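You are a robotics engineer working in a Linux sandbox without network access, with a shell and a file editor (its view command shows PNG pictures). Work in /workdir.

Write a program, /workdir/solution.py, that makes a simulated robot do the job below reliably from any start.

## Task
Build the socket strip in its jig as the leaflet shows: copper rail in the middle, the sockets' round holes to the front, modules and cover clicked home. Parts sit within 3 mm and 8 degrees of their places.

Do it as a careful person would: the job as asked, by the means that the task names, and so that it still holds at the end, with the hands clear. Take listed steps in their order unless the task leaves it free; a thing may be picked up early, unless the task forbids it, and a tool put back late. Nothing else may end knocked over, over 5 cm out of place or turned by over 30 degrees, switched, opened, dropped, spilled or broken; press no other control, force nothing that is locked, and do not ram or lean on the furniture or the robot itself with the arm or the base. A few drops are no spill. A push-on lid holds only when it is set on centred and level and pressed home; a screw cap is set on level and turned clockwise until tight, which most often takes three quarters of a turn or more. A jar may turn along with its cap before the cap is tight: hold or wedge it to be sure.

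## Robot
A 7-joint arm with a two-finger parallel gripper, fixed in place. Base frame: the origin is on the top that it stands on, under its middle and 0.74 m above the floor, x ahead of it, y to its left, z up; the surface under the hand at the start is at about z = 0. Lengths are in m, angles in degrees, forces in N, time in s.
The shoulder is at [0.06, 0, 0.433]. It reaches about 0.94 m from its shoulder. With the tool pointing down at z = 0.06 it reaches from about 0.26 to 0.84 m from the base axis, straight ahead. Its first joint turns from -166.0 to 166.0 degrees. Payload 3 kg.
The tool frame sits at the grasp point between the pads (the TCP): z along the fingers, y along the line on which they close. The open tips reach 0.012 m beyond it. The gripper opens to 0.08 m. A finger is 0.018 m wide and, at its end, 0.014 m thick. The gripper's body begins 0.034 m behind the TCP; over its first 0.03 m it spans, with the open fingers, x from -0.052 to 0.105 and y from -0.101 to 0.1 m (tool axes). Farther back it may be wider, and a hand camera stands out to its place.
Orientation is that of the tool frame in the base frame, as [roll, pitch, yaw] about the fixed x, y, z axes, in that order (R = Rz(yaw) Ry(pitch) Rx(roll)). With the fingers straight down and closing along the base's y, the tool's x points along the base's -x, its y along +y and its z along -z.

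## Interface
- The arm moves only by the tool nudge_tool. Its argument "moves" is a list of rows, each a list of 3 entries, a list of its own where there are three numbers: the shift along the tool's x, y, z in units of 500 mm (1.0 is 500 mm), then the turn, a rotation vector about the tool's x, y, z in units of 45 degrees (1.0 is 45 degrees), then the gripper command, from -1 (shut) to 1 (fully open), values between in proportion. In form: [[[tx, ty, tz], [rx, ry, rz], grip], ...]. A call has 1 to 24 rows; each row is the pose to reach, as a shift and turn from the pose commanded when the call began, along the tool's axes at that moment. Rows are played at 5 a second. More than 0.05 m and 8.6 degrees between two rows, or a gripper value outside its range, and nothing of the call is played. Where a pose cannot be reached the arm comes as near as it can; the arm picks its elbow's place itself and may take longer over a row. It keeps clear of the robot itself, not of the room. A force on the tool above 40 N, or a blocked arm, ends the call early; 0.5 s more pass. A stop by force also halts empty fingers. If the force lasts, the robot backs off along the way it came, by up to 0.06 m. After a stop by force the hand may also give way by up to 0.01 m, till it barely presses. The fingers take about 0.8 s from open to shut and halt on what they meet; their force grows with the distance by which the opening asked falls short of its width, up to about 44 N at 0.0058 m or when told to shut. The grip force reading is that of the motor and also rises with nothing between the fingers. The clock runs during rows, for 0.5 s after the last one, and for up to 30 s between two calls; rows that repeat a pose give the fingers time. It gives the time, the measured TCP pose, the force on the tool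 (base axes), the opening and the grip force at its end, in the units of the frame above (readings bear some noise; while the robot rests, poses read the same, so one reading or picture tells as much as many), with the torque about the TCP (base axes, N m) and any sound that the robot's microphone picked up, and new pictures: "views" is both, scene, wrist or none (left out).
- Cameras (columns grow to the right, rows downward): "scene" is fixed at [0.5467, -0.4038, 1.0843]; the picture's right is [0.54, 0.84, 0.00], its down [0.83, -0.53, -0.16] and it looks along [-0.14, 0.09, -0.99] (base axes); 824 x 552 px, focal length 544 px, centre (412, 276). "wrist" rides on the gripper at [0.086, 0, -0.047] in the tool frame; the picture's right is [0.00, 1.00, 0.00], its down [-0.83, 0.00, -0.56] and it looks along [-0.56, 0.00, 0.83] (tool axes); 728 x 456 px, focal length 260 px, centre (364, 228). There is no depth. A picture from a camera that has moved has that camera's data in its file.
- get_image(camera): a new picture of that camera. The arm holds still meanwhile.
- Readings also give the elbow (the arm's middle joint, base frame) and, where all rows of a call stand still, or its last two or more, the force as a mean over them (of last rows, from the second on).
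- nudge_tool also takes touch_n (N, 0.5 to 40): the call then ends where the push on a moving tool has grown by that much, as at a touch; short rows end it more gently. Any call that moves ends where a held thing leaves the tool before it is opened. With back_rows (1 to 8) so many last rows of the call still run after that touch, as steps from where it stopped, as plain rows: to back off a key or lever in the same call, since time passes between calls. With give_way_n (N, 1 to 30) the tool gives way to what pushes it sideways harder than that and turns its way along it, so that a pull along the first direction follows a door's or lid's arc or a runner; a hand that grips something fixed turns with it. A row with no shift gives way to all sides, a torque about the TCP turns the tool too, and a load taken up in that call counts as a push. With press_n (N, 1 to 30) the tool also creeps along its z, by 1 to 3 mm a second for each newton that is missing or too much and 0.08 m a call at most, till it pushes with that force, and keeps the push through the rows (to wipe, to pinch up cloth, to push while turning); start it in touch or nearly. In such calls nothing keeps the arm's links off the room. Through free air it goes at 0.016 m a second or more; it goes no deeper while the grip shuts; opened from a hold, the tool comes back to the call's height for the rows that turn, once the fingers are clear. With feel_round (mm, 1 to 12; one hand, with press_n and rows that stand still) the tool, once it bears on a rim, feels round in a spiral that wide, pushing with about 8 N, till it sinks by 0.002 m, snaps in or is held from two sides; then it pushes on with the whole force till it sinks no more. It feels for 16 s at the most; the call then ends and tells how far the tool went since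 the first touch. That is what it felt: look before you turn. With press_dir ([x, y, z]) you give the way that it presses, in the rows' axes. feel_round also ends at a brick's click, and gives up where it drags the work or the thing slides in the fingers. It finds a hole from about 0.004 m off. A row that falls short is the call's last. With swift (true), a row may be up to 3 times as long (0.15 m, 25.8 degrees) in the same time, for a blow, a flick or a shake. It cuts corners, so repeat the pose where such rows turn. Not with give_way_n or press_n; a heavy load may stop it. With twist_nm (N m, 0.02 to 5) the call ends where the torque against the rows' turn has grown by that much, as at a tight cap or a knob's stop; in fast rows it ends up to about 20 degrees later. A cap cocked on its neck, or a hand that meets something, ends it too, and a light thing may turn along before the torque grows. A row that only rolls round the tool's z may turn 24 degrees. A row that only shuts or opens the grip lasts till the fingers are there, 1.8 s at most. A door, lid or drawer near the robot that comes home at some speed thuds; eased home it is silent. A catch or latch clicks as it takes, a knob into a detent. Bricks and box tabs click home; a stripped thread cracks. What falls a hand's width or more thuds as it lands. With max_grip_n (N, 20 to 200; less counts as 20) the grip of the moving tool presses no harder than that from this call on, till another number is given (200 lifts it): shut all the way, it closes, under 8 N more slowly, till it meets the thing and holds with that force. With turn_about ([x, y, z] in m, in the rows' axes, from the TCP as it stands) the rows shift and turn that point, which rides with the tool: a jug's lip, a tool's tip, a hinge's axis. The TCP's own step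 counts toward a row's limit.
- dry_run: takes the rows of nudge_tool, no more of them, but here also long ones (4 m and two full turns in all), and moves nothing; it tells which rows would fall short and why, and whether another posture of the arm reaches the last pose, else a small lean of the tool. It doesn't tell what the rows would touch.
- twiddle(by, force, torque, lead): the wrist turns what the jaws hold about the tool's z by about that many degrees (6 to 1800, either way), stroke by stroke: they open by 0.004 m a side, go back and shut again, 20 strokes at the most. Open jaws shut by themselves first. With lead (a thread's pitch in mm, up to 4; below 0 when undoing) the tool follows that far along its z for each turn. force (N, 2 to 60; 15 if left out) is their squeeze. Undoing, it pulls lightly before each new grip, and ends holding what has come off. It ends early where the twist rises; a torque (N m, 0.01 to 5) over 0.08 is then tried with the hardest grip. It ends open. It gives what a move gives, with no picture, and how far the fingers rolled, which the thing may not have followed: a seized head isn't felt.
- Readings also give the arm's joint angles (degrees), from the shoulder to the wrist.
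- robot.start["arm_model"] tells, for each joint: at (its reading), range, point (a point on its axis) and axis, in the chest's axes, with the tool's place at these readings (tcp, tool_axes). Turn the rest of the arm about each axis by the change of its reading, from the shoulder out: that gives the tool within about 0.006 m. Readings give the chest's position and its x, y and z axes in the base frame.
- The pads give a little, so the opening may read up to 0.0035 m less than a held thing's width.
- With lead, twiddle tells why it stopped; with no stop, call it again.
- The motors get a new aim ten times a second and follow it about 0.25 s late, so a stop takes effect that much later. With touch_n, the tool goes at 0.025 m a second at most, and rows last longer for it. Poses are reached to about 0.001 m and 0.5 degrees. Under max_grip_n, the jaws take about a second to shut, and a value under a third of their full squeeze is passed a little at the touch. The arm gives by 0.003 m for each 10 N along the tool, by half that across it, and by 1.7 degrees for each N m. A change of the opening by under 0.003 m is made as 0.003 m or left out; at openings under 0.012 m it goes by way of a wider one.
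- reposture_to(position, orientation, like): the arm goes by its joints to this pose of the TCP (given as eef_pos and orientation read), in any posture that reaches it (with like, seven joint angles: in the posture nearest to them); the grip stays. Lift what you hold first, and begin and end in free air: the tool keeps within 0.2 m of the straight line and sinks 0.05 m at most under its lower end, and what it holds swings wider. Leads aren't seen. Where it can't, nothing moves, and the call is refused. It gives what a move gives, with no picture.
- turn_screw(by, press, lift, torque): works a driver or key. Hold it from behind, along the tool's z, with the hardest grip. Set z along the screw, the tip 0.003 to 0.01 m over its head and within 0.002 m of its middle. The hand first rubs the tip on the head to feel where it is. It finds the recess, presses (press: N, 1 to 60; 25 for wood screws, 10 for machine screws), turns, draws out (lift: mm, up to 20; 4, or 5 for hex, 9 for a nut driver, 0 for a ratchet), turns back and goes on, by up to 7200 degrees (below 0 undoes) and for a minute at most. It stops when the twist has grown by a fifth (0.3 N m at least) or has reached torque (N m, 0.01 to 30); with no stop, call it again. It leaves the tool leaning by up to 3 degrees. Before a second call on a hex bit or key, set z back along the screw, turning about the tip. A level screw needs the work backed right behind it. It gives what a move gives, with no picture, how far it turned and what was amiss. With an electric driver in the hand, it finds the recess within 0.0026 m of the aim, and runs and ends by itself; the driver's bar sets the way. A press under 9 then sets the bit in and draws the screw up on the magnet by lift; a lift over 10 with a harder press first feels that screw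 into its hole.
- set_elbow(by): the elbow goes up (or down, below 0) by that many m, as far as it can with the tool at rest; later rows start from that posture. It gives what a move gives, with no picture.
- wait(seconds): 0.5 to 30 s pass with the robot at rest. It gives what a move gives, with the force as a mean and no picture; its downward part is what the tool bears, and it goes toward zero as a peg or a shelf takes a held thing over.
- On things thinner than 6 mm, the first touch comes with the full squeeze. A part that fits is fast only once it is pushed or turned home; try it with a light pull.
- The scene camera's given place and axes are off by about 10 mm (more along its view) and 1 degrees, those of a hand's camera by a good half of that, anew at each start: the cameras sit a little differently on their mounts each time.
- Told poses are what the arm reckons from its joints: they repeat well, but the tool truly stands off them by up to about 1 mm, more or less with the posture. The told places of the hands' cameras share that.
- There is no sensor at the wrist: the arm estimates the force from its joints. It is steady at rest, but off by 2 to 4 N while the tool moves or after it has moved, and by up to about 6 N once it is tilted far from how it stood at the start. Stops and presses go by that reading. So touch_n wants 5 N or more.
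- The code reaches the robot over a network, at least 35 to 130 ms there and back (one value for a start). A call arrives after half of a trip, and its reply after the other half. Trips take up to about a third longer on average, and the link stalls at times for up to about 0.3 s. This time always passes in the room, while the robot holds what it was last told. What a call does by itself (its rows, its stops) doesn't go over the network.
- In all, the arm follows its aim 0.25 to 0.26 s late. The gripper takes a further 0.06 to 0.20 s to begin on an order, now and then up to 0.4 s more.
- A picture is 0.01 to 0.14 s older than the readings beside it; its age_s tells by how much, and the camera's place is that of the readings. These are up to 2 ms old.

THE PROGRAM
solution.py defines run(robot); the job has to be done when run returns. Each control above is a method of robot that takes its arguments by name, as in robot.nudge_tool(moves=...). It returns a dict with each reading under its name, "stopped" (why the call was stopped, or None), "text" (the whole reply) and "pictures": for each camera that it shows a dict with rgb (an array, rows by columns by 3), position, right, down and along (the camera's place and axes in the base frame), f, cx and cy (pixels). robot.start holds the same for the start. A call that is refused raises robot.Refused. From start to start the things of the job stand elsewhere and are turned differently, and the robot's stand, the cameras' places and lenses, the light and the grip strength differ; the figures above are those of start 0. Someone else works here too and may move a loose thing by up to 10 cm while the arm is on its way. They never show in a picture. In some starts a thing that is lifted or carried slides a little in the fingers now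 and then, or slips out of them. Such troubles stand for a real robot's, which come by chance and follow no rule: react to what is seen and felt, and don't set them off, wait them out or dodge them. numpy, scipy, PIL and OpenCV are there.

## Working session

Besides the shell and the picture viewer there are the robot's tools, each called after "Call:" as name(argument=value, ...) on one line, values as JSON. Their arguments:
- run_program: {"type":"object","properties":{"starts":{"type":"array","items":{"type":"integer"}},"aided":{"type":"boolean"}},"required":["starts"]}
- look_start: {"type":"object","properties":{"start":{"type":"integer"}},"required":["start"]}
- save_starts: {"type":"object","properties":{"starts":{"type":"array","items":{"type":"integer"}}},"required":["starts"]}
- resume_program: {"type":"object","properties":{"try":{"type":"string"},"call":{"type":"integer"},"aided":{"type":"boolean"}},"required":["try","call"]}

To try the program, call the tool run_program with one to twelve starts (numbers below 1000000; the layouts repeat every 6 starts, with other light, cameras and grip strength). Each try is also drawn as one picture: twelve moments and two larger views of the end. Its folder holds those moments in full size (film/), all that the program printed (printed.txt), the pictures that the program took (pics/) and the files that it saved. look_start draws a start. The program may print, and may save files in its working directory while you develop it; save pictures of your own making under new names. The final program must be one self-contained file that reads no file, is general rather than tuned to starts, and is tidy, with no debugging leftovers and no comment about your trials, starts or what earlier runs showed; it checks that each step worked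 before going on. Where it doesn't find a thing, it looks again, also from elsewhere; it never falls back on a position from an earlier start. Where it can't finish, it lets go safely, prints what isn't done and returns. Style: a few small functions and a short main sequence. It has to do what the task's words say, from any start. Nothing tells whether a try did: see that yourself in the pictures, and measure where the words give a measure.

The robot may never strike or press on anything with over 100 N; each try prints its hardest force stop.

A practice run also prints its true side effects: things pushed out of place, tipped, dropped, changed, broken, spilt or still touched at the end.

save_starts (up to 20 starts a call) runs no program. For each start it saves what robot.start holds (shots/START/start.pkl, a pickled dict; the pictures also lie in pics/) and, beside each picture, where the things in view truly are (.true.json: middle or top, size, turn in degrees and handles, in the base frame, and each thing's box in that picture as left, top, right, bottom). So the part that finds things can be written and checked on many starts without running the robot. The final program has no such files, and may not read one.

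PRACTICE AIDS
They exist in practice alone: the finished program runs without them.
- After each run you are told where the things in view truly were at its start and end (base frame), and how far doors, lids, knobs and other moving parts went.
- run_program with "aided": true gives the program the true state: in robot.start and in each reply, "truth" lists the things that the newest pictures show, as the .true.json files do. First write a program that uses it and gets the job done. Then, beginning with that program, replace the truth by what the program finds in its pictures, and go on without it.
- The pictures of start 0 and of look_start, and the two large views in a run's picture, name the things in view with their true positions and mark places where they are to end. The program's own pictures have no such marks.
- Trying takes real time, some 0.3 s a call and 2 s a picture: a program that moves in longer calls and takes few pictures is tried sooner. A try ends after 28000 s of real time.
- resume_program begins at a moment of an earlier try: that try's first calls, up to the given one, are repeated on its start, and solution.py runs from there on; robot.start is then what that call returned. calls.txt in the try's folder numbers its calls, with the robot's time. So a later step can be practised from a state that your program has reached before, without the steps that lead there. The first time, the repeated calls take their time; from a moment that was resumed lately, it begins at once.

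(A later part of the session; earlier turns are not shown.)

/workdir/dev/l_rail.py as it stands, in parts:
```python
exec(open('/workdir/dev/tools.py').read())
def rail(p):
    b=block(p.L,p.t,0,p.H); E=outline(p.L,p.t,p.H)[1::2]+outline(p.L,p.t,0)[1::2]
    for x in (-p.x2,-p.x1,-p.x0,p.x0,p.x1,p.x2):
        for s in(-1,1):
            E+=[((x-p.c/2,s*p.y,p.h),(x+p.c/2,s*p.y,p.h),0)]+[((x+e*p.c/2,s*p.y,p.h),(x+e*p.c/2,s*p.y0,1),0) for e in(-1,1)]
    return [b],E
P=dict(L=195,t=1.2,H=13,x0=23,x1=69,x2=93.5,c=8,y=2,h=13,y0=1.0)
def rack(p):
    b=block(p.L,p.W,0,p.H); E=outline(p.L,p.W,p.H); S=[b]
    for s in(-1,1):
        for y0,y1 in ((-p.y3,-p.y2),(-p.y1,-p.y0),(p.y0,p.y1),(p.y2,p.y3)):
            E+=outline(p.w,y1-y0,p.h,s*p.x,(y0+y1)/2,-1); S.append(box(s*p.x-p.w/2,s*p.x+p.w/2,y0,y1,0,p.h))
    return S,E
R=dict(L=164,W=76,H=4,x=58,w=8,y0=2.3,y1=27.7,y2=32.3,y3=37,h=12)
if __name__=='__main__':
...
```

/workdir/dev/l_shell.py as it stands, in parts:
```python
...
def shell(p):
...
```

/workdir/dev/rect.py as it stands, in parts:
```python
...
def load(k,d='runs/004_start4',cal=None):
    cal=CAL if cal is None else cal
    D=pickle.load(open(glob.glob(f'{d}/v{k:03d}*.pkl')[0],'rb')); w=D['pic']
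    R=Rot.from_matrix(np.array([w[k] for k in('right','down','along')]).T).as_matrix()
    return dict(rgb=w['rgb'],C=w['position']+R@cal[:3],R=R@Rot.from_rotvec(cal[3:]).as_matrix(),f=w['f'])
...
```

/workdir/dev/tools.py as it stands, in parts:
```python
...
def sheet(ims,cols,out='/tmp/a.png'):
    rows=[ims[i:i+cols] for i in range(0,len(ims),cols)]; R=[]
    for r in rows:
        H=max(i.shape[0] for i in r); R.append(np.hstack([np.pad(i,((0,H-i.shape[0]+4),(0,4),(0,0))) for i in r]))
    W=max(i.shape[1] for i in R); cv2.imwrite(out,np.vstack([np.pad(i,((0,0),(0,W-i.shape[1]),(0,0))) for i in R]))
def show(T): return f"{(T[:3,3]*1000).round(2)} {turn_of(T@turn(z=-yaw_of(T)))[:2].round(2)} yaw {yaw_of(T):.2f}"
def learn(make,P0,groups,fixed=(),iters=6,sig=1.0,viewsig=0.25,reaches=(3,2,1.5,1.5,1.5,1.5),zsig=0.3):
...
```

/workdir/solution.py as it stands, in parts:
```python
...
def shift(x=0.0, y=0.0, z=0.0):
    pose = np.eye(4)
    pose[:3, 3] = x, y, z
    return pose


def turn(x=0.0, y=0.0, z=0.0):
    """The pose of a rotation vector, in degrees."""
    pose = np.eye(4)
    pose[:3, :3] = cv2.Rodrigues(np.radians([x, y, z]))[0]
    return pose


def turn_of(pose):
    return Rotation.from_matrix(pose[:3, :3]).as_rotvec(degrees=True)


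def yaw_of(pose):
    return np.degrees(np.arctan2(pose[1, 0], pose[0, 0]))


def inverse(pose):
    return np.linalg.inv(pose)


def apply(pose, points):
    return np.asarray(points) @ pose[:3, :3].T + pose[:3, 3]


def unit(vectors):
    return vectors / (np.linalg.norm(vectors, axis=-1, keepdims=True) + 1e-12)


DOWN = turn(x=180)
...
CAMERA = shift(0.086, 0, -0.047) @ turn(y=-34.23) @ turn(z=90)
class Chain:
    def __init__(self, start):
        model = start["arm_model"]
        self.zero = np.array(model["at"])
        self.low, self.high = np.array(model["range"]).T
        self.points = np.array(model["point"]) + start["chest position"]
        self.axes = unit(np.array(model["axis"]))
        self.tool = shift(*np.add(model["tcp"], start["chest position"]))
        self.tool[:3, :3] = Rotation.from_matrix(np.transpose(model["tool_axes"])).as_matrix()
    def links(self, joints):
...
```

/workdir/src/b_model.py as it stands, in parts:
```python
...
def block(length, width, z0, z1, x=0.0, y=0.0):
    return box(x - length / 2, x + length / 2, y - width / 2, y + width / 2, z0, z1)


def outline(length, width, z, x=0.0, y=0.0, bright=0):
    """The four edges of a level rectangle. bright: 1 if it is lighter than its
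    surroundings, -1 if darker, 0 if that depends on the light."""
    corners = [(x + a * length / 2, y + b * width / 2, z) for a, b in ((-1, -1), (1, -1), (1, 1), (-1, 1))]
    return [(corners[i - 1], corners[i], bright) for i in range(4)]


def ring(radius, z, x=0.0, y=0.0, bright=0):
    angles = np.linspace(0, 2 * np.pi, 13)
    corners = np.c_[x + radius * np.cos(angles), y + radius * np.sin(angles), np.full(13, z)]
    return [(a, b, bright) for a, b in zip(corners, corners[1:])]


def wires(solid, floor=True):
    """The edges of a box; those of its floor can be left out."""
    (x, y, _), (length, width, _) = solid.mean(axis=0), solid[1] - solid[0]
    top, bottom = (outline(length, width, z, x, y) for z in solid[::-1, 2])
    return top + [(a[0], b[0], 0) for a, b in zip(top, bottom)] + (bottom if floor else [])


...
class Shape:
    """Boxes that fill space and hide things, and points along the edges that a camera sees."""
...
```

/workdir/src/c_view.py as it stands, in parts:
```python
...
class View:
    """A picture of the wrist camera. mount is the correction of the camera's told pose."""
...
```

View /tmp/a.png

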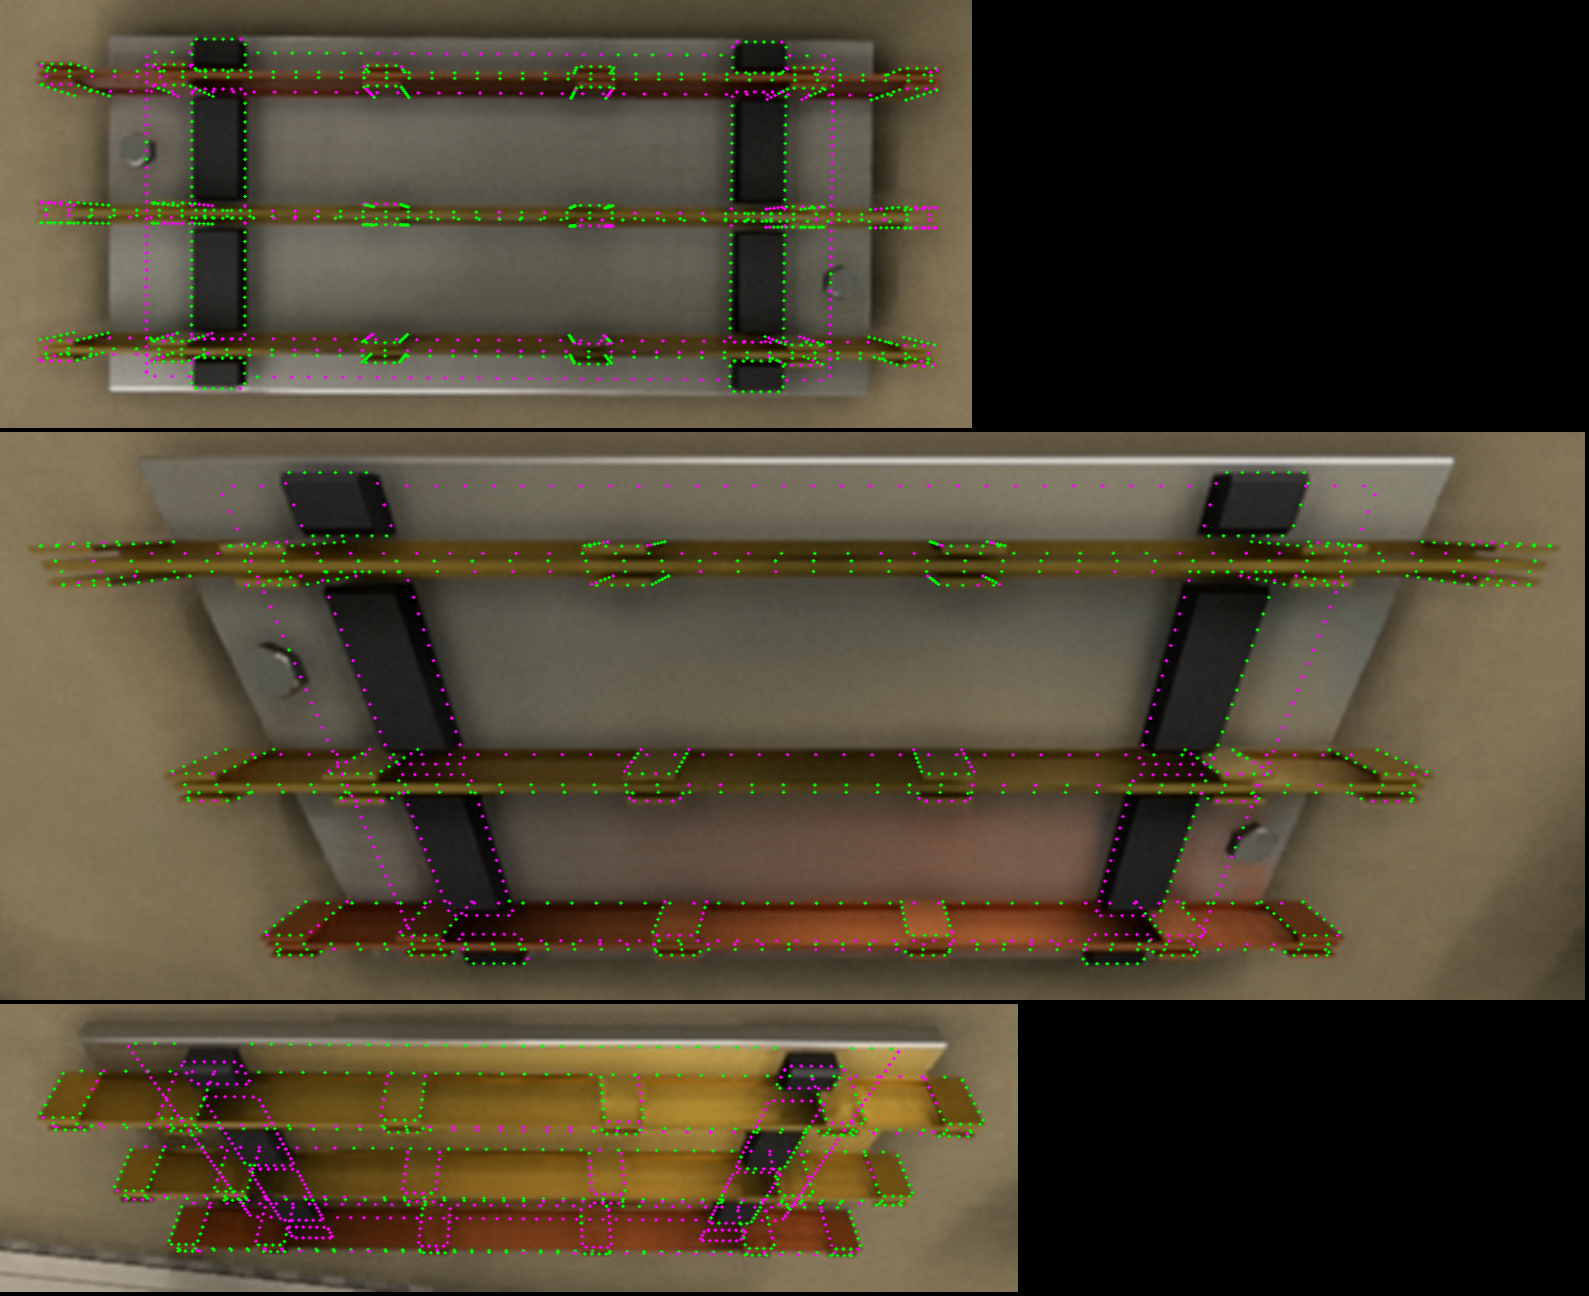

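```bash
cd /workdir; python - <<'E'
s=open('dev/l_rail.py').read()
s=s.replace("+outline(p.L,p.t,0)[1::2]","+outline(p.L,p.f,p.fz)[1::2]").replace("y=2,h=13,y0=1.0","y=2.1,h=13,y0=2.1,f=4,fz=0.3")
s=s.replace("R=dict(L=164,W=76,H=4,x=58,w=8,y0=2.3,y1=27.7,y2=32.3,y3=37,h=12)","R=dict(L=178,W=84,H=6,x=60,w=10,y0=3,y1=27,y2=33,y3=40,h=13)")
s=s.replace("E+=outline(p.w,y1-y0,p.h,s*p.x,(y0+y1)/2,-1);","E+=outline(p.w,y1-y0,p.h,s*p.x,(y0+y1)/2,-1)+outline(p.w,y1-y0,p.H,s*p.x,(y0+y1)/2,-1)[::2];")
open('dev/l_rail.py','w').write(s)
E
python dev/l_rail.py
```

```text
L=179.68(0.30) W=83.72(0.17) H=5.72(0.36) x=62.19(0.10) w=9.80(0.13) y0=3.08(0.16) y1=26.98(0.19) y2=33.01(0.15) y3=39.24(0.19) h=11.70(0.37)
  pose [ 4.5062e+02 -7.9080e+01 -2.0000e-02] [ 0.01 -0.01] yaw 0.01
  share 0.569 view offsets [0.06 0.11 0.15]
[0.5 0.8 0.6 0.6 0.6 0.3 0.3 0.6 0.8 0.9 0.6 0.3 0.3 0.5 0.8 0.9 0.6 0.7
 0.2 0.3 0.8 0.9 0.6 0.4 0.3 0.7 0.7 0.8 0.1 0.3 0.6 0.6 0.9 0.8 0.1 0.3
 0.6 0.4 0.9 0.7 0.1 0.7 0.7 0.2 0.8 0.6 0.1 0.7 0.7 0.8 0.7 nan]
L=195.00(1.00) t=1.16(0.06) H=12.94(0.52) x0=23.08(0.09) x1=68.96(0.12) x2=93.36(0.12) c=8.05(0.11) y=2.18(0.04) h=12.56(0.52) y0=2.21(0.07) f=4.39(0.08) fz=0.64(0.53)
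  pose [450.58 -49.1    5.73] [ 0. -0.] yaw 0.02
  pose [450.52 -79.04   5.76] [ 0.   -0.01] yaw -0.01
  pose [ 450.55 -108.99    5.83] [-0. -0.] yaw 0.01
  share 0.603 view offsets [0.02 0.06 0.02]
[0.6 0.7 0.7 0.7 0.4 0.7 0.7 0.6 0.5 0.7 0.4 0.5 0.6 0.6 0.5 0.5 0.5 0.5
 0.6 0.6 0.6 0.6 0.5 0.5 0.4 0.6 0.7 0.5 0.7 0.6 0.4 0.6 0.5 0.5 0.4 0.7
 0.7 0.6 0.7 0.4]
```

View /tmp/a.png

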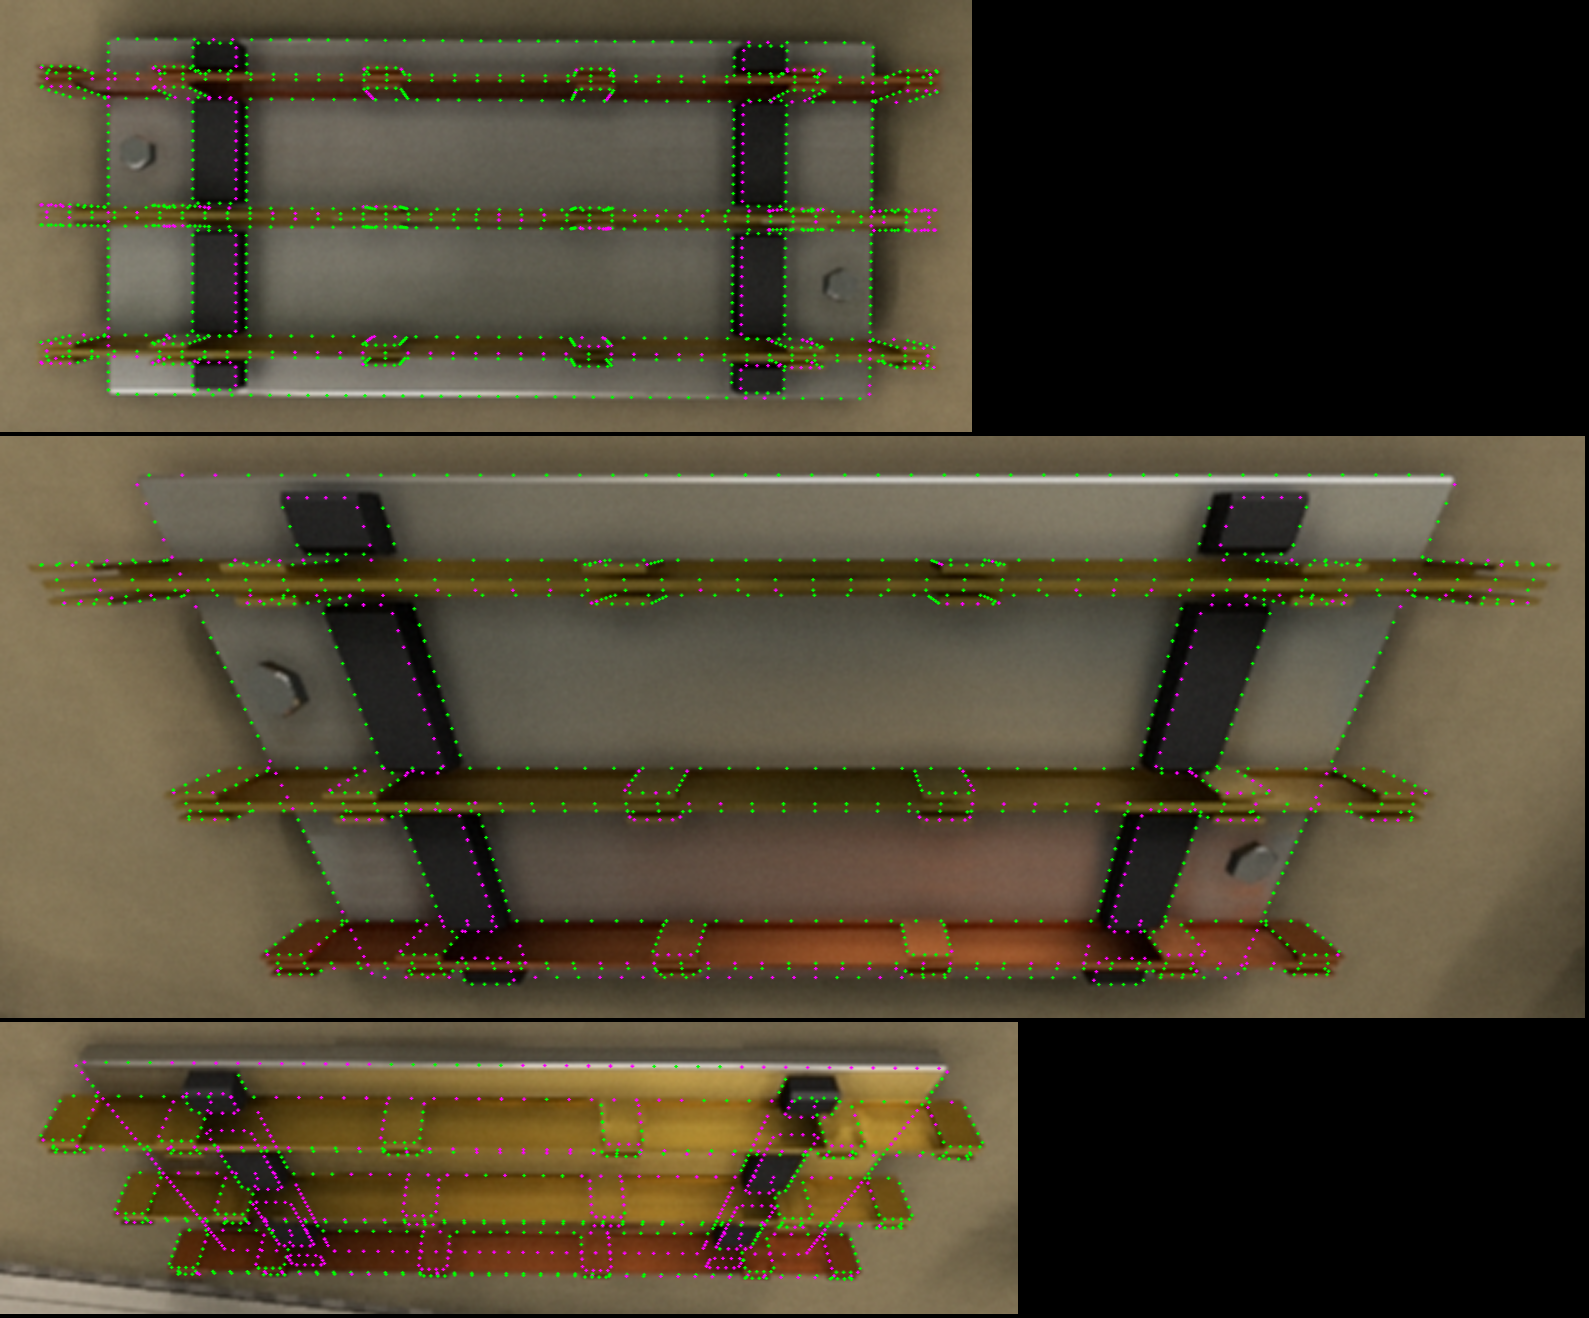

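```bash
cd /workdir; cat > src/b_parts.py <<'E'


# ---------------------------------------------------------------- the kit, in mm; each origin is under the middle

SIDES = (-1, 1)
BAYS = (-35.5, 10.5, 56.5, 102.5)
POCKETS = {"boot": (-153, 18, 22), "switch": (-126.5, 22, 30), "breaker": (-99.5, 20, 28),
           "surge": (-76.5, 14, 38), "charger": (147.5, 23, 38)}


def jig_shape():
    """The origin is on top of the plate. Each guide is chamfered towards the shell."""
    guides = [(block(40, 10.2, 0, 4, 135 * a, 34.8 * b), block(40, 8.4, 4, 7, 135 * a, 35.7 * b))
              for a in SIDES for b in SIDES]
    guides += [(block(10.2, 14.2, 0, 4, 173.8, 19.8 * b), block(8.4, 14.2, 4, 7, 174.7, 19.8 * b)) for b in SIDES]
    guides += [(block(10.2, 54, 0, 4, -173.8), block(8.4, 54, 4, 7, -174.7))]
    edges = outline(398.5, 93, 0)
    for foot, top in guides:
        edges += wires(foot)[8:] + wires(top)[:4]
    return Shape([block(398.5, 93, -8, 0), *itertools.chain(*guides)], edges)


def shell_shape():
    solids = [block(336, 58, 0, 3), block(17, 22, 0, 4, 176.5)]
    edges = outline(335.7, 58, 7.8) + outline(17, 22.2, 4, 176.5)[1:] + outline(328, 46.5, 12.3, bright=-1)[1::2]
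    edges += outline(328, 44, 7.8, bright=-1)[::2]
    for side in SIDES:
        solids += [box(-168, 168, 23.3 * side, 29 * side, 0, 8), box(-165, 165, 23.3 * side, 26 * side, 0, 13),
                   block(4, 58, 0, 8, 166 * side)]
        for x in (-62, 129):
            solids += [block(5.2, 8.6, 0, 11, x, 6.8 * side)]
            edges += outline(5.2, 8.6, 11, x, 6.8 * side, 1)
        for x in np.arange(-58.5, 126, 46):
            edges += outline(3.3, 4, 11.9, x, 21.5 * side, 1)[::2]
    for x, length, width in POCKETS.values():
        edges += outline(length + 4.75, width + 4.75, 10, x, 0, 1) + outline(length + 0.55, width + 0.55, 9, x, 0, -1)
        solids += [wall for side in SIDES for wall in (block(length + 4, 2, 0, 9, x, side * (width / 2 + 1.3)),
                                                       block(2, width + 4, 0, 9, x + side * (length / 2 + 1.3)))]
    return Shape(solids, edges)


def cover_shape():
    body = block(335, 57.4, 0, 30)
    windows = [(-126.5, 15, 23.8), (-99.5, 11, 11), (-76.5, 6.3, 6.3), (147.5, 19.4, 32.4)]
    windows += [(x, 38.4, 38.2) for x in BAYS]
    return Shape([body], wires(body) + [e for x, *size in windows for e in outline(*size, 31, x, 0, -1)])


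def rail_shape():
    edges = outline(195, 1.2, 13)[1::2] + outline(195, 4.4, 0.6)[1::2]
    for x, side in itertools.product((-93.4, -69, -23, 23, 69, 93.4), SIDES):
        corners = [(x + dx, 2.2 * side, z) for dx, z in ((-4, 1), (-4, 12.6), (4, 12.6), (4, 1))]
        edges += [(a, b, 0) for a, b in zip(corners, corners[1:])]
    return Shape([block(195, 1.2, 0, 13)], edges)


def rack_shape():
    bars = [box(57 * a, 67 * a, y0, y1, 6, 12) for a in SIDES for y0, y1 in ((-39, -33), (-27, -3), (3, 27), (33, 39))]
    return Shape([block(180, 84, 0, 6), *bars], outline(179.7, 83.7, 5.8) + [e for bar in bars for e in wires(bar)])


def module_shape(length, width, height, cap, marks):
    body = block(length, width, 0, height)
    return Shape([body, cap], wires(body) + marks)


SHAPES = {
    "jig": jig_shape(), "rack": rack_shape(), "shell": shell_shape(), "cover": cover_shape(), "rail": rail_shape(),
    "socket": module_shape(43.7, 45.6, 31.5, block(35.7, 35.7, 31, 35.6),
                           outline(35.7, 35.6, 35.6) + ring(2.75, 35.8, 0, -7.85, -1)
                           + outline(2.1, 7.9, 35.8, -6.3, 4.5, -1) + outline(2.1, 7.9, 35.8, 6.3, 4.5, -1)),
    "charger": module_shape(22.6, 37.3, 31.7, block(17.7, 30, 31, 35.5),
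                            outline(17.7, 30, 35.6) + outline(12.3, 5, 35.7, 0, -8, -1) + outline(12.3, 5, 35.7, 0, 8, -1)),
    "surge": module_shape(13.7, 37.5, 30.7, block(4, 4, 30, 35), ring(2.55, 34.8, bright=1)),
    "switch": module_shape(21.4, 29.3, 31.5, block(14.5, 23.3, 31, 38.2), outline(14.5, 23.3, 38.2) + outline(14.5, 23.3, 31.7)),
    "breaker": module_shape(19.8, 27.7, 30.8, block(8.5, 8.5, 30, 38.5),
                            ring(5, 38.3, bright=-1) + ring(5, 30.8, bright=-1)),
    "boot": module_shape(17.5, 21.4, 27.4, box(-35, -9, -4, 4, 13, 21), []),
}
E
python - <<'E'
import json,glob
for s in range(6):
    print('L',s)
    for t in json.load(open(f'/workdir/shots/{s}/pics/000_scene.true.json'))['things']:
        print('  ',t['name'][:8],t['centre'][:2],t['yaw'],end=';')
    print()
E
cat dev/xlib.py | head -50; sed -n 1,30p runs/005_start4/calls.txt | cut -c1-200
```

```text
L 0
   bottom s [0.293, -0.337] -3.0;   brass ra [0.452, -0.079] 0.0;   copper r [0.45, -0.05] 0.0;   brass ra [0.44, -0.109] 0.0;   cord boo [0.761, -0.023] 35.0;   socket m [0.2, -0.252] 13.0;   socket m [0.05, -0.295] -15.0;   socket m [0.117, -0.185] 15.0;   switch m [0.701, -0.204] 0.0;   breaker  [0.801, -0.166] -24.0;   charger  [0.561, -0.002] 4.0;   surge mo [0.731, -0.147] -11.0;   strip co [0.696, -0.313] 6.0;
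L 1
   bottom s [0.3, -0.685] 91.0;   brass ra [0.08, -0.45] 90.0;   copper r [0.05, -0.45] 90.0;   brass ra [0.11, -0.45] 90.0;   cord boo [0.133, -0.191] 115.0;   socket m [0.179, -0.705] 91.0;   socket m [0.201, -0.776] 92.0;   socket m [0.043, -0.643] 67.0;   socket m [0.112, -0.792] 72.0;   switch m [0.212, -0.14] 114.0;   breaker  [0.278, -0.236] 60.0;   charger  [-0.004, -0.37] 107.0;   strip co [0.343, -0.268] 90.0;
L 2
   bottom s [0.176, -0.364] 2.0;   brass ra [0.4, -0.13] 0.0;   copper r [0.4, -0.1] 0.0;   brass ra [0.4, -0.16] 0.0;   cord boo [0.754, -0.121] -6.0;   socket m [0.13, -0.247] -6.0;   socket m [0.04, -0.205] 8.0;   socket m [0.256, -0.1] 31.0;   socket m [0.145, -0.152] -6.0;   switch m [0.684, -0.141] 24.0;   breaker  [0.759, -0.294] 18.0;   charger  [0.543, -0.143] -8.0;   surge mo [0.658, -0.206] -10.0;   strip co [0.609, -0.356] 0.0;   leaflet [0.421, 0.053] 1.0;
L 3
   bottom s [0.299, -0.324] 3.0;   brass ra [0.45, -0.08] 0.0;   copper r [0.45, -0.05] 0.0;   brass ra [0.45, -0.11] 0.0;   cord boo [0.753, -0.107] -20.0;   socket m [0.176, -0.239] -9.0;   socket m [0.057, -0.269] 16.0;   socket m [0.25, -0.034] 13.0;   socket m [0.185, -0.089] 4.0;   switch m [0.736, -0.212] -3.0;   breaker  [0.788, -0.229] -24.0;   charger  [0.585, -0.096] 35.0;   surge mo [0.659, -0.109] 14.0;   strip co [0.704, -0.315] 4.0;
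L 4
   bottom s [0.27, -0.303] -7.0;   brass ra [0.45, -0.08] 0.0;   copper r [0.45, -0.05] 0.0;   brass ra [0.45, -0.11] 0.0;   cord boo [0.792, -0.145] -26.0;   socket m [0.188, -0.172] -6.0;   socket m [0.062, -0.205] 24.0;   socket m [0.263, -0.073] 0.0;   socket m [0.192, -0.013] 29.0;   switch m [0.718, -0.191] 8.0;   breaker  [0.719, -0.135] 15.0;   charger  [0.659, -0.081] -24.0;   surge mo [0.726, -0.069] -30.0;   strip co [0.706, -0.313] 8.0;   leaflet [0.494, 0.119] -16.0;
L 5
   bottom s [0.247, -0.371] 8.0;   brass ra [0.4, -0.13] 0.0;   copper r [0.4, -0.1] 0.0;   brass ra [0.4, -0.16] 0.0;   cord boo [0.704, -0.178] 43.0;   socket m [0.147, -0.232] 31.0;   socket m [0.01, -0.209] -38.0;   socket m [0.225, -0.058] 7.0;   socket m [0.209, -0.126] 2.0;   switch m [0.654, -0.3] 3.0;   breaker  [0.701, -0.245] 8.0;   charger  [0.619, -0.114] 13.0;   surge mo [0.623, -0.198] -3.0;   strip co [0.633, -0.378] 5.0;
import numpy as np, pickle
from scipy.spatial.transform import Rotation as Rot
CAM_P = np.array([0.086, 0, -0.047])
CAM_R = np.array([[0,1,0],[-0.8268,0,-0.5625],[-0.5625,0,0.8268]]).T
def rz(a): return Rot.from_euler('z', a, degrees=True).as_matrix()
def down(yaw, tilt=0.0):
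    """tool x points along heading yaw; tilt turns about the tool's y"""
    return rz(yaw) @ np.diag([1.,-1,-1]) @ Rot.from_euler('y', tilt, degrees=True).as_matrix()
class Arm:
    def __init__(s, robot):
        s.r = robot; s.last = robot.start; s.grip = s.last['width']/0.04-1; s.grip=min(s.grip,1); s.sync(); s.n=0
    def meas(s):
        return np.array(s.last['eef_pos']), Rot.from_euler('xyz', s.last['orientation'], degrees=True).as_matrix()
    def sync(s):
        s.p, s.R = s.meas()
        j = s.last['joint angles']; h = np.degrees(np.arctan2(s.R[1,0], s.R[0,0]))
        g = 180 + j[0] + j[2] - j[6]
        s.h = h + 360*round((g-h)/360); s.t = np.degrees(np.arcsin(s.R[2,0]))
    def go(s, p=None, h=None, t=None, w=None, step=0.04, hold=0, **kw):
        p = s.p if p is None else np.array(p, float); h = s.h if h is None else h; t = s.t if t is None else t
        if w is not None: s.grip = float(np.clip(w/0.04-1, -1, 1))
        n = max(1, int(np.ceil(max(np.linalg.norm(p-s.p)/step, np.hypot(h-s.h, t-s.t)/7.5))))
        path = [(s.p+(p-s.p)*k/n, s.h+(h-s.h)*k/n, s.t+(t-s.t)*k/n) for k in range(1,n+1)]
        path += [path[-1]]*hold
        while path:
            part, path = path[:20], path[20:]
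            rows = [[list(s.R.T@(q-s.p)/0.5), list(Rot.from_matrix(s.R.T@down(a,b)).as_rotvec(degrees=True)/45), s.grip] for q,a,b in part]
            s.last = s.r.nudge_tool(moves=rows, **kw)
            if s.last['stopped']:
                print('STOP', s.last['stopped']); s.sync(); return s.last
            s.p, s.h, s.t = part[-1]; s.R = down(s.h, s.t)
            if np.linalg.norm(s.meas()[0]-s.p)>0.004:
                print('SHORT', s.p, s.last['text'].split('time_s')[0], {k:v for k,v in s.last.items() if k not in ('text','pictures','truth')}); s.sync(); return s.last
        return s.last
    def dry(s, p, h, t=0):
        n = max(1, int(np.ceil(max(np.linalg.norm(p-s.p)/0.1, np.hypot(h-s.h, t-s.t)/20))))
        part = [(s.p+(p-s.p)*k/n, s.h+(h-s.h)*k/n, s.t+(t-s.t)*k/n) for k in range(1,n+1)]
        rows = [[list(s.R.T@(q-s.p)/0.5), list(Rot.from_matrix(s.R.T@down(a,b)).as_rotvec(degrees=True)/45), s.grip] for q,a,b in part]
        return s.r.dry_run(moves=rows)
    def view(s, target, h, t=0, dist=0.12, off=0, name=None):
        """put target at dist along the ray that is off degrees above the camera's axis"""
        R = down(h,t); ray = R@CAM_R@[0,-np.sin(np.radians(off)),np.cos(np.radians(off))]
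        s.go(np.array(target)-ray*dist-R@CAM_P, h, t, hold=2)
        return s.shot(name)
    def shot(s, name=None, cam='wrist'):
        r = s.r.get_image(camera=cam)
        pic = r['pictures'][cam]
        if name:
            pickle.dump({'pic':pic,'pos':s.last['eef_pos'],'ori':s.last['orientation'],'width':s.last['width'],'joints':s.last['joint angles'],'truth':r.get('truth')}, open(name+'.pkl','wb'))
            print(name, s.last['eef_pos'], s.last['orientation'], np.round(s.p,4), round(s.h,1), s.last['joint angles'])
1 2.2 s nudge_tool
2 2.3 s dry_run
3 2.4 s dry_run
4 2.5 s dry_run
5 2.7 s dry_run
6 2.8 s dry_run
7 2.9 s dry_run
8 3.0 s dry_run
9 3.1 s dry_run
10 3.3 s dry_run
11 3.4 s dry_run
12 3.5 s dry_run
13 3.6 s dry_run
14 3.7 s dry_run
15 3.8 s dry_run
16 4.0 s dry_run
17 4.1 s dry_run
18 4.2 s dry_run
19 4.3 s dry_run
20 4.5 s dry_run
21 4.6 s dry_run
22 4.7 s dry_run
23 4.8 s dry_run
24 5.1 s dry_run
25 5.2 s dry_run
26 5.3 s dry_run
27 5.4 s dry_run
28 5.6 s dry_run
29 5.7 s dry_run
30 5.8 s dry_run
```

```bash
cd /workdir; cat > dev/x0.py <<'E'
import pickle,time
exec_tmp=None
class Chain:
    def __init__(self, start):
        model = start["arm_model"]
        self.zero = np.array(model["at"])
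        self.low, self.high = np.array(model["range"]).T
        self.points = np.array(model["point"]) + start["chest position"]
        self.axes = unit(np.array(model["axis"]))
        self.tool = shift(*np.add(model["tcp"], start["chest position"]))
        self.tool[:3, :3] = Rotation.from_matrix(np.transpose(model["tool_axes"])).as_matrix()
    def links(self, joints):
        poses = [np.eye(4)]
        for point, axis, angle in zip(self.points, self.axes, joints - self.zero):
            poses.append(poses[-1] @ shift(*point) @ turn(*axis * angle) @ shift(*-point))
        return poses[1:]
    def solve(self, goal, seed):
        def miss(q):
            t = self.links(q)[-1] @ self.tool
            return np.r_[(t - goal)[:3, 3] * 1000, (t - goal)[:3, :3].ravel() * 200, 0.01 * q[2], 0.002 * q[4]]
        r = least_squares(miss, np.clip(seed, self.low + 5, self.high - 5), bounds=(self.low + 4, self.high - 4), max_nfev=60)
        return r.x if np.abs(r.fun[:12]).max() < 0.5 else None
    def posture(self, goal):
        b = np.degrees(np.arctan2(goal[1, 3], goal[0, 3] - self.points[0, 0]))
        j7 = (180 + b - yaw_of(goal) + 225) % 360 - 225
        return self.solve(goal, np.array([b, 20, 0, 125, 0, 30, j7]))
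def show(T): return f"{(T[:3,3]*1000).round(2)} {turn_of(T@turn(z=-yaw_of(T)))[:2].round(2)} yaw {yaw_of(T):.2f}"
def d6(A,B):
    D=inverse(A)@B; return np.r_[D[:3,3]*1000,turn_of(D)].round(2)
SKIP=('text','pictures','truth','eef_pos','orientation','joint angles','elbow','chest position','chest axes','time_s','taken','arm_model')
class Arm:
    def __init__(s, robot, mount=None):
        s.r = robot; s.last = robot.start; s.grip = 1.0; s.chain = Chain(robot.start); s.C=s.T; s.mount=np.zeros(6) if mount is None else np.array(mount); s.n=0; s.truth={}
        s.note(robot.start)
    def note(s,r):
        tr=r.get('truth')
        if tr:
            tr=tr['things'] if isinstance(tr,dict) else tr
            for n in {t['name'] for t in tr}: s.truth[n]=[t for t in tr if t['name']==n]
    @property
    def T(s):
        T = shift(*s.last['eef_pos']); T[:3,:3] = Rotation.from_euler('xyz', s.last['orientation'], degrees=True).as_matrix(); return T
    def move(s, goal=None, w=None, step=0.04, hold=0, tag=None, **kw):
        if w is not None: s.grip = float(np.clip(w/0.04-1,-1,1))
        goal=s.C if goal is None else goal
        d = inverse(s.C) @ goal; rv = turn_of(d); p = d[:3,3]
        n = max(1, int(np.ceil(max(np.linalg.norm(p)/step, np.linalg.norm(rv)/8))))
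        rows = [[list(p*k/n/0.5), list(rv*k/n/45), s.grip] for k in range(1,n+1)]
        s.last = s.r.nudge_tool(moves=rows+[rows[-1]]*hold, **kw)
        odd=s.last['stopped'] or any('reach' in k for k in s.last) or 'press_n' in kw
        s.C=s.T if odd else goal
        if tag or odd: print(tag, d6(goal,s.T), {k:v for k,v in s.last.items() if k not in SKIP and v is not None}, s.last['text'].split('time_s')[0])
        return s.last
    def swing(s, goal, q=None):
        q = s.chain.posture(goal) if q is None else q
        s.last = s.r.reposture_to(position=goal[:3,3].tolist(), orientation=Rotation.from_matrix(goal[:3,:3]).as_euler('xyz',degrees=True).tolist(), like=q.tolist())
        print('swing', q.round(), d6(goal,s.T), s.last['stopped']); s.C=goal
    def shot(s, name=None, cam='wrist'):
        r = s.r.get_image(camera=cam); pic = r['pictures'][cam]; s.note(r); s.n+=1
        pickle.dump({'pic':pic,'pos':s.last['eef_pos'],'ori':s.last['orientation'],'width':s.last['width'],'joints':s.last['joint angles'],'truth':r.get('truth'),'mount':s.mount}, open(f'v{s.n:03d}_{name}.pkl','wb'))
        return View(pic,s.last['width'],s.mount)
def eye(frame,x,y,z,heading,pitch):
    T = frame @ turn(z=heading) @ DOWN @ turn(y=pitch)
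    T[:3,3] = apply(frame,[x,y,z]) - T[:3,:3] @ CAMERA[:3,3]
    return T
def up(T,h): return shift(z=h)@T
def guess(a,name,i=0,dx=0):
    t=a.truth[name][i]; return shift(t['centre'][0],t['centre'][1],t['foot_top_z'][0])@turn(z=t['yaw'])@shift(dx)
TOP=turn(z=180)@DOWN
def pick(a,kind,T0,depth,opening,freedom=(3,3,.5,.1,.1,3)):
    G=shift(z=depth)@TOP
    a.swing(up(T0@G,0.10)); a.move(up(T0@G,0.045),w=0.08,hold=2)
    v=a.shot(kind+'_pre'); T,s=fit(SHAPES[kind],T0,[v],freedom,reaches=(8,6,4,2.5,1.5,1.5)); print(kind,'seen',show(T),round(s,2))
    a.move(up(T@G,0.02),w=opening,hold=3); a.move(T@G,step=0.01,hold=1,tag='down'); a.move(w=0,hold=3,tag='shut')
    a.move(up(T@G,0.06),step=0.02,tag='lift')
    v=a.shot(kind+'_held'); H,s=fit(SHAPES[kind],v.tool@inverse(G),[v],(2,1,1,1,2,.5)); print(' in hand',d6(v.tool@inverse(G),H),round(s,2), 'tool', d6(a.C,v.tool))
    return inverse(v.tool)@H
def place(a,kind,H,seat,hover,base,B,local):
    a.swing(up(seat@inverse(H),0.09)); a.move(up(seat@inverse(H),hover),hold=2)
    v=a.shot(kind+'_over'); P,s=fit(SHAPES[kind],v.tool@H,[v],(1,.5,.5,.5,1,.3)); print(' in hand',d6(v.tool@H,P),round(s,2), 'tool', d6(a.C,v.tool)); H=inverse(v.tool)@P
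    B2,s=fit(SHAPES[base],B,[v],(1,1,.3,.05,.05,.3),things=[(SHAPES[kind].solids,P)]); print(' base',d6(B,B2),round(s,2))
    return B2@local@inverse(H)
E
cat > dev/x1.py <<'E'
def run(robot):
    a=Arm(robot); J=shift(0.45,-0.2,0.008); V=[]
    a.move(w=0.012)
    for x,y,z,h,p in ((0,-0.03,0.3,270,25),(0.0,-0.05,0.2,270,0),(0.0,-0.03,0.16,225,0),(-0.1,0,0.14,180,0),(0.0,0.03,0.2,135,0),(0.0,0.05,0.2,90,0)):
        a.swing(eye(J,x,y,z,h,p)); V.append(a.shot('cal'))
    J,s=fit(SHAPES['jig'],J,V,(5,5,1,.05,.05,2),reaches=(14,10,6,4,2.5,1.5,1.5,1.5),calibrate=True); print(show(J),s,a.mount.round(3).tolist())
    H=pick(a,'shell',guess(a,'bottom shell',dx=-0.0085),0.014,0.08)
    G=place(a,'shell',H,J,0.02,'jig',J,np.eye(4))
    a.move(up(G,0.009),step=0.01,tag='near'); a.move(up(G,-0.003),step=0.003,touch_n=7,tag='touch'); print(d6(G,a.T))
    a.shot('shell_down')
    a.move(w=0.075,hold=3,tag='open'); a.move(up(a.C,0.06)); v=a.shot('shell_in')
    S,s=fit(SHAPES['shell'],J,[v],(2,2,1,.3,.3,1)); print('shell',d6(J,S),s)
    print(np.round(J,5).tolist())
E
cat > dev/mk.sh <<'E'
#!/bin/bash
cd /workdir; cat src/[abc]_*.py "$@" > solution.py
E
chmod +x dev/mk.sh; dev/mk.sh dev/x0.py dev/x1.py
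```

```text
(no output)
```

Call:
run_program(starts=[3], aided=true)

```text
start 3: the program ran to its end; ended at 33 s after 30 calls; force stops 0; side effects: none; picture: runs/007_start3/film.png
truly, at the start (base frame, m): bottom shell middle [0.299, -0.324, 0.007], turned 3.0 degrees; brass rail middle [0.45, -0.08, 0.013], turned 0.0 degrees; copper rail middle [0.45, -0.05, 0.013], turned 0.0 degrees; brass rail middle [0.45, -0.11, 0.013], turned 0.0 degrees; cord boot middle [0.753, -0.107, 0.014], turned -20.0 degrees; socket module middle [0.176, -0.239, 0.018], turned -9.0 degrees; socket module middle [0.057, -0.269, 0.018], turned 16.0 degrees; socket module middle [0.25, -0.034, 0.018], turned 13.0 degrees; socket module middle [0.185, -0.089, 0.018], turned 4.0 degrees; switch module middle [0.736, -0.212, 0.019], turned -3.0 degrees; breaker module middle [0.788, -0.229, 0.02], turned -24.0 degrees; charger module middle [0.585, -0.096, 0.018], turned 35.0 degrees; surge module middle [0.659, -0.109, 0.018], turned 14.0 degrees; strip cover middle [0.704, -0.315, 0.016], turned 4.0 degrees
truly, at the end (base frame, m): bottom shell middle [0.458, -0.2, 0.015], turned 0.0 degrees; brass rail middle [0.45, -0.08, 0.013], turned 0.0 degrees; copper rail middle [0.45, -0.05, 0.013], turned 0.0 degrees; brass rail middle [0.45, -0.11, 0.013], turned 0.0 degrees; cord boot middle [0.753, -0.107, 0.014], turned -20.0 degrees; socket module middle [0.176, -0.239, 0.018], turned -9.0 degrees; socket module middle [0.057, -0.269, 0.018], turned 16.0 degrees; socket module middle [0.25, -0.034, 0.018], turned 13.0 degrees; socket module middle [0.185, -0.089, 0.018], turned 4.0 degrees; switch module middle [0.736, -0.212, 0.019], turned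 -3.0 degrees; breaker module middle [0.788, -0.229, 0.02], turned -24.0 degrees; charger module middle [0.585, -0.096, 0.018], turned 35.0 degrees; surge module middle [0.659, -0.109, 0.018], turned 14.0 degrees; strip cover middle [0.704, -0.315, 0.016], turned 4.0 degrees; leaflet middle [0.514, 0.086, 0.133], turned 1.0 degrees
-0.1 -0.1  0.1] None
[ 449.81 -200.27    7.91] [0. 0.] yaw -0.01 0.7650694537153614 [1.879, 2.061, 1.423, -0.418, -0.672, 0.004]
swing [-55.  22.  -0. 153.  -0.   5. -58.] [-0.11  0.44  0.   -0.1  -0.2   0.1 ] None
shell seen [ 2.9000e+02 -3.2513e+02  1.2000e-01] [ 0.   -0.01] yaw 2.82 0.68
down [ 0.   -0.07  0.32  0.1   0.31 -0.08] {'wrist_force': [-2.7, -0.4, 1.1], 'wrist_torque': [0.03, -0.1, 0.04], 'width': 0.0797, 'grip_force': 0.1, "joints allow a turn about the tool's z of": [240.0, -210.0]} 
shut [-0.41  0.21  0.22  0.1   0.31 -0.18] {'wrist_force': [-0.4, 3.3, 0.5], 'mean force': [-2.28, -0.01, 1.33], 'wrist_torque': [-0.29, 0.16, 0.11], 'width': 0.0578, 'grip_force': 30.4, "joints allow a turn about the tool's z of": [240.0, -210.0]} 
lift [-0.13  0.62  0.52  0.1   0.31 -0.08] {'wrist_force': [-0.3, 1.7, -1.6], 'wrist_torque': [-0.2, -0.01, 0.12], 'width': 0.0577, 'grip_force': 29.8, "joints allow a turn about the tool's z of": [230.0, -210.0]} 
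 in hand [ 0.46  0.2  -0.07  0.17 -0.31  0.05] 0.67 tool [ 0.15 -0.38  0.13  0.02  0.28 -0.05]
swing [-27.  25.  -0. 146.  -1.   9. -26.] [-0.08  0.62 -0.02 -0.07 -0.01 -0.16] None
 in hand [-0.   -0.03 -0.01 -0.09  0.02 -0.01] 0.66 tool [ 0.87 -1.18 -0.05 -0.13 -0.   -0.15]
 base [ 0.08 -0.21 -0.29  0.    0.    0.06] 0.75
near [ 0.1  -0.28 -0.2   0.02  0.01 -0.09] {'wrist_force': [-3.2, 0.4, -2.6], 'wrist_torque': [-0.17, -0.2, 0.07], 'width': 0.0577, 'grip_force': 30.0, "joints allow a turn about the tool's z of": [200.0, -240.0]} 
touch [ 0.01  0.42 -3.1   0.02  0.01  0.01] {'stopped': "stopped in row 5: the force on the tool changed by as much as was asked; the commanded pose now lies on the row's line, as far along as the tool got", 'wrist_force': [-4.2, 1.5, 1.7], 'wrist_torque': [-0.14, -0.03, 0.09], 'width': 0.0577, 'grip_force': 30.3, "joints allow a turn about the tool's z of": [200.0, -240.0], 'stopped in row 5': "the force on the tool changed by as much as was asked; the commanded pose now lies on the row's line, as far along as the tool got"} 
[-0.    0.42 -0.1   0.02  0.01  0.01]
open [-0.  0.  0.  0.  0.  0.] {'wrist_force': [-3.9, 2.3, 0.9], 'mean force': [-3.93, 2.35, 0.96], 'wrist_torque': [-0.26, -0.34, 0.09], 'width': 0.0746, 'grip_force': 0.0, "joints allow a turn about the tool's z of": [200.0, -240.0]} 
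shell [-0.2  -0.67  0.29 -0.01 -0.03 -0.02] 0.6987105198716734
[[1.0, 0.0002, 1e-05, 0.44981], [-0.0002, 1.0, -4e-05, -0.20027], [-1e-05, 4e-05, 1.0, 0.00791], [0.0, 0.0, 0.0, 1.0]]
```

```bash
cd /workdir; head -12 runs/007_start3/printed.txt | cut -c1-200; tail -3 runs/007_start3/calls.txt; cat > dev/pics.py <<'E'
exec(open('/workdir/dev/tools.py').read())
d=sys.argv[1]; sc=float(sys.argv[2]); cols=int(sys.argv[3]); ims=[]
for k in sys.argv[4:]:
    f=sorted(glob.glob(f'/workdir/runs/{d}*/v{int(k):03d}*.pkl'))[0]; D=pickle.load(open(f,'rb'))
    im=cv2.resize(np.ascontiguousarray(D['pic']['rgb'][...,::-1]),None,fx=sc,fy=sc,interpolation=cv2.INTER_CUBIC if sc>1 else cv2.INTER_AREA)
    cv2.putText(im,os.path.basename(f)[:-4],(5,15),0,.5,(255,0,255),1); ims.append(im)
sheet(ims,cols)
E
python dev/pics.py 007 1 2 7 8 9 11
cat > dev/x1.py <<'E'
MOUNT=[1.879, 2.061, 1.423, -0.418, -0.672, 0.004]
J=shift(0.44981,-0.20027,0.00791)
def run(robot):
    a=Arm(robot,MOUNT); a.shot('first'); S=J@shift(-0.0002,-0.00067,0.0)
    for name,y0,y in (('copper',-0.05,0),('brass',-0.08,0.014),('brass',-0.11,-0.014)):
        H=pick(a,'rail',shift(0.4498,y0-0.0003,0.006),0.020,0.016,(5,1,.5,.1,.1,.5))
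        G=place(a,'rail',H,S@shift(0.0335,y,0.003),0.025,'shell',S,shift(0.0335,y,0.003))
        a.move(up(G,0.012),step=0.01,tag='near'); a.move(up(G,-0.003 if y==0 else 0.0045),step=0.002,touch_n=7,tag='touch'); print(d6(G,a.T))
        a.shot('rail_down')
        a.move(w=0.012,hold=3,tag='open'); a.move(up(a.C,0.03)); v=a.shot('rail_in')
        R,s=fit(SHAPES['rail'],S@shift(0.0335,y,0.003),[v],(2,2,3,.3,1,1),things=[(SHAPES['shell'].solids,S)]); print('rail',d6(S,R),s)
E
dev/mk.sh dev/x0.py dev/x1.py
```

```text
swing [-22.   3.  -0. 152. -57.  28. -60.] [-0.22  0.3  -0.04 -0.03  0.   -0.36] None
swing [ -23.   14.   -0.  151.   -0.   15. -113.] [ 0.   0.2 -0.1  0.   0.  -0.1] None
swing [-21.  27.  -0. 138.  -0.  15. -66.] [ 0.02  0.42 -0.3   0.1  -0.2   0.3 ] None
swing [-28.  26.  -0. 147.  -0.   6. -28.] [ 0.3 -0.4 -0.1  0.1 -0.2  0.1] None
swing [-27.  23.  -0. 135.  -0.  22.  18.] [-0.27  0.42 -0.2   0.2   0.1  -0.1 ] None
swing [-31.  18.  -0. 145.  -0.  17.  59.] [ 0.2  0.2  0.2 -0.1 -0.1  0.1] None
[ 449.81 -200.27    7.91] [0. 0.] yaw -0.01 0.7650694537153614 [1.879, 2.061, 1.423, -0.418, -0.672, 0.004]
swing [-55.  22.  -0. 153.  -0.   5. -58.] [-0.11  0.44  0.   -0.1  -0.2   0.1 ] None
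shell seen [ 2.9000e+02 -3.2513e+02  1.2000e-01] [ 0.   -0.01] yaw 2.82 0.68
down [ 0.   -0.07  0.32  0.1   0.31 -0.08] {'wrist_force': [-2.7, -0.4, 1.1], 'wrist_torque': [0.03, -0.1, 0.04], 'width': 0.0797, 'grip_force': 0.1, "joints allow a turn about the tool's z of": [240.
shut [-0.41  0.21  0.22  0.1   0.31 -0.18] {'wrist_force': [-0.4, 3.3, 0.5], 'mean force': [-2.28, -0.01, 1.33], 'wrist_torque': [-0.29, 0.16, 0.11], 'width': 0.0578, 'grip_force': 30.4, "joints allow
lift [-0.13  0.62  0.52  0.1   0.31 -0.08] {'wrist_force': [-0.3, 1.7, -1.6], 'wrist_torque': [-0.2, -0.01, 0.12], 'width': 0.0577, 'grip_force': 29.8, "joints allow a turn about the tool's z of": [23
28 31.7 s nudge_tool
29 32.7 s nudge_tool
30 32.7 s get_image
```

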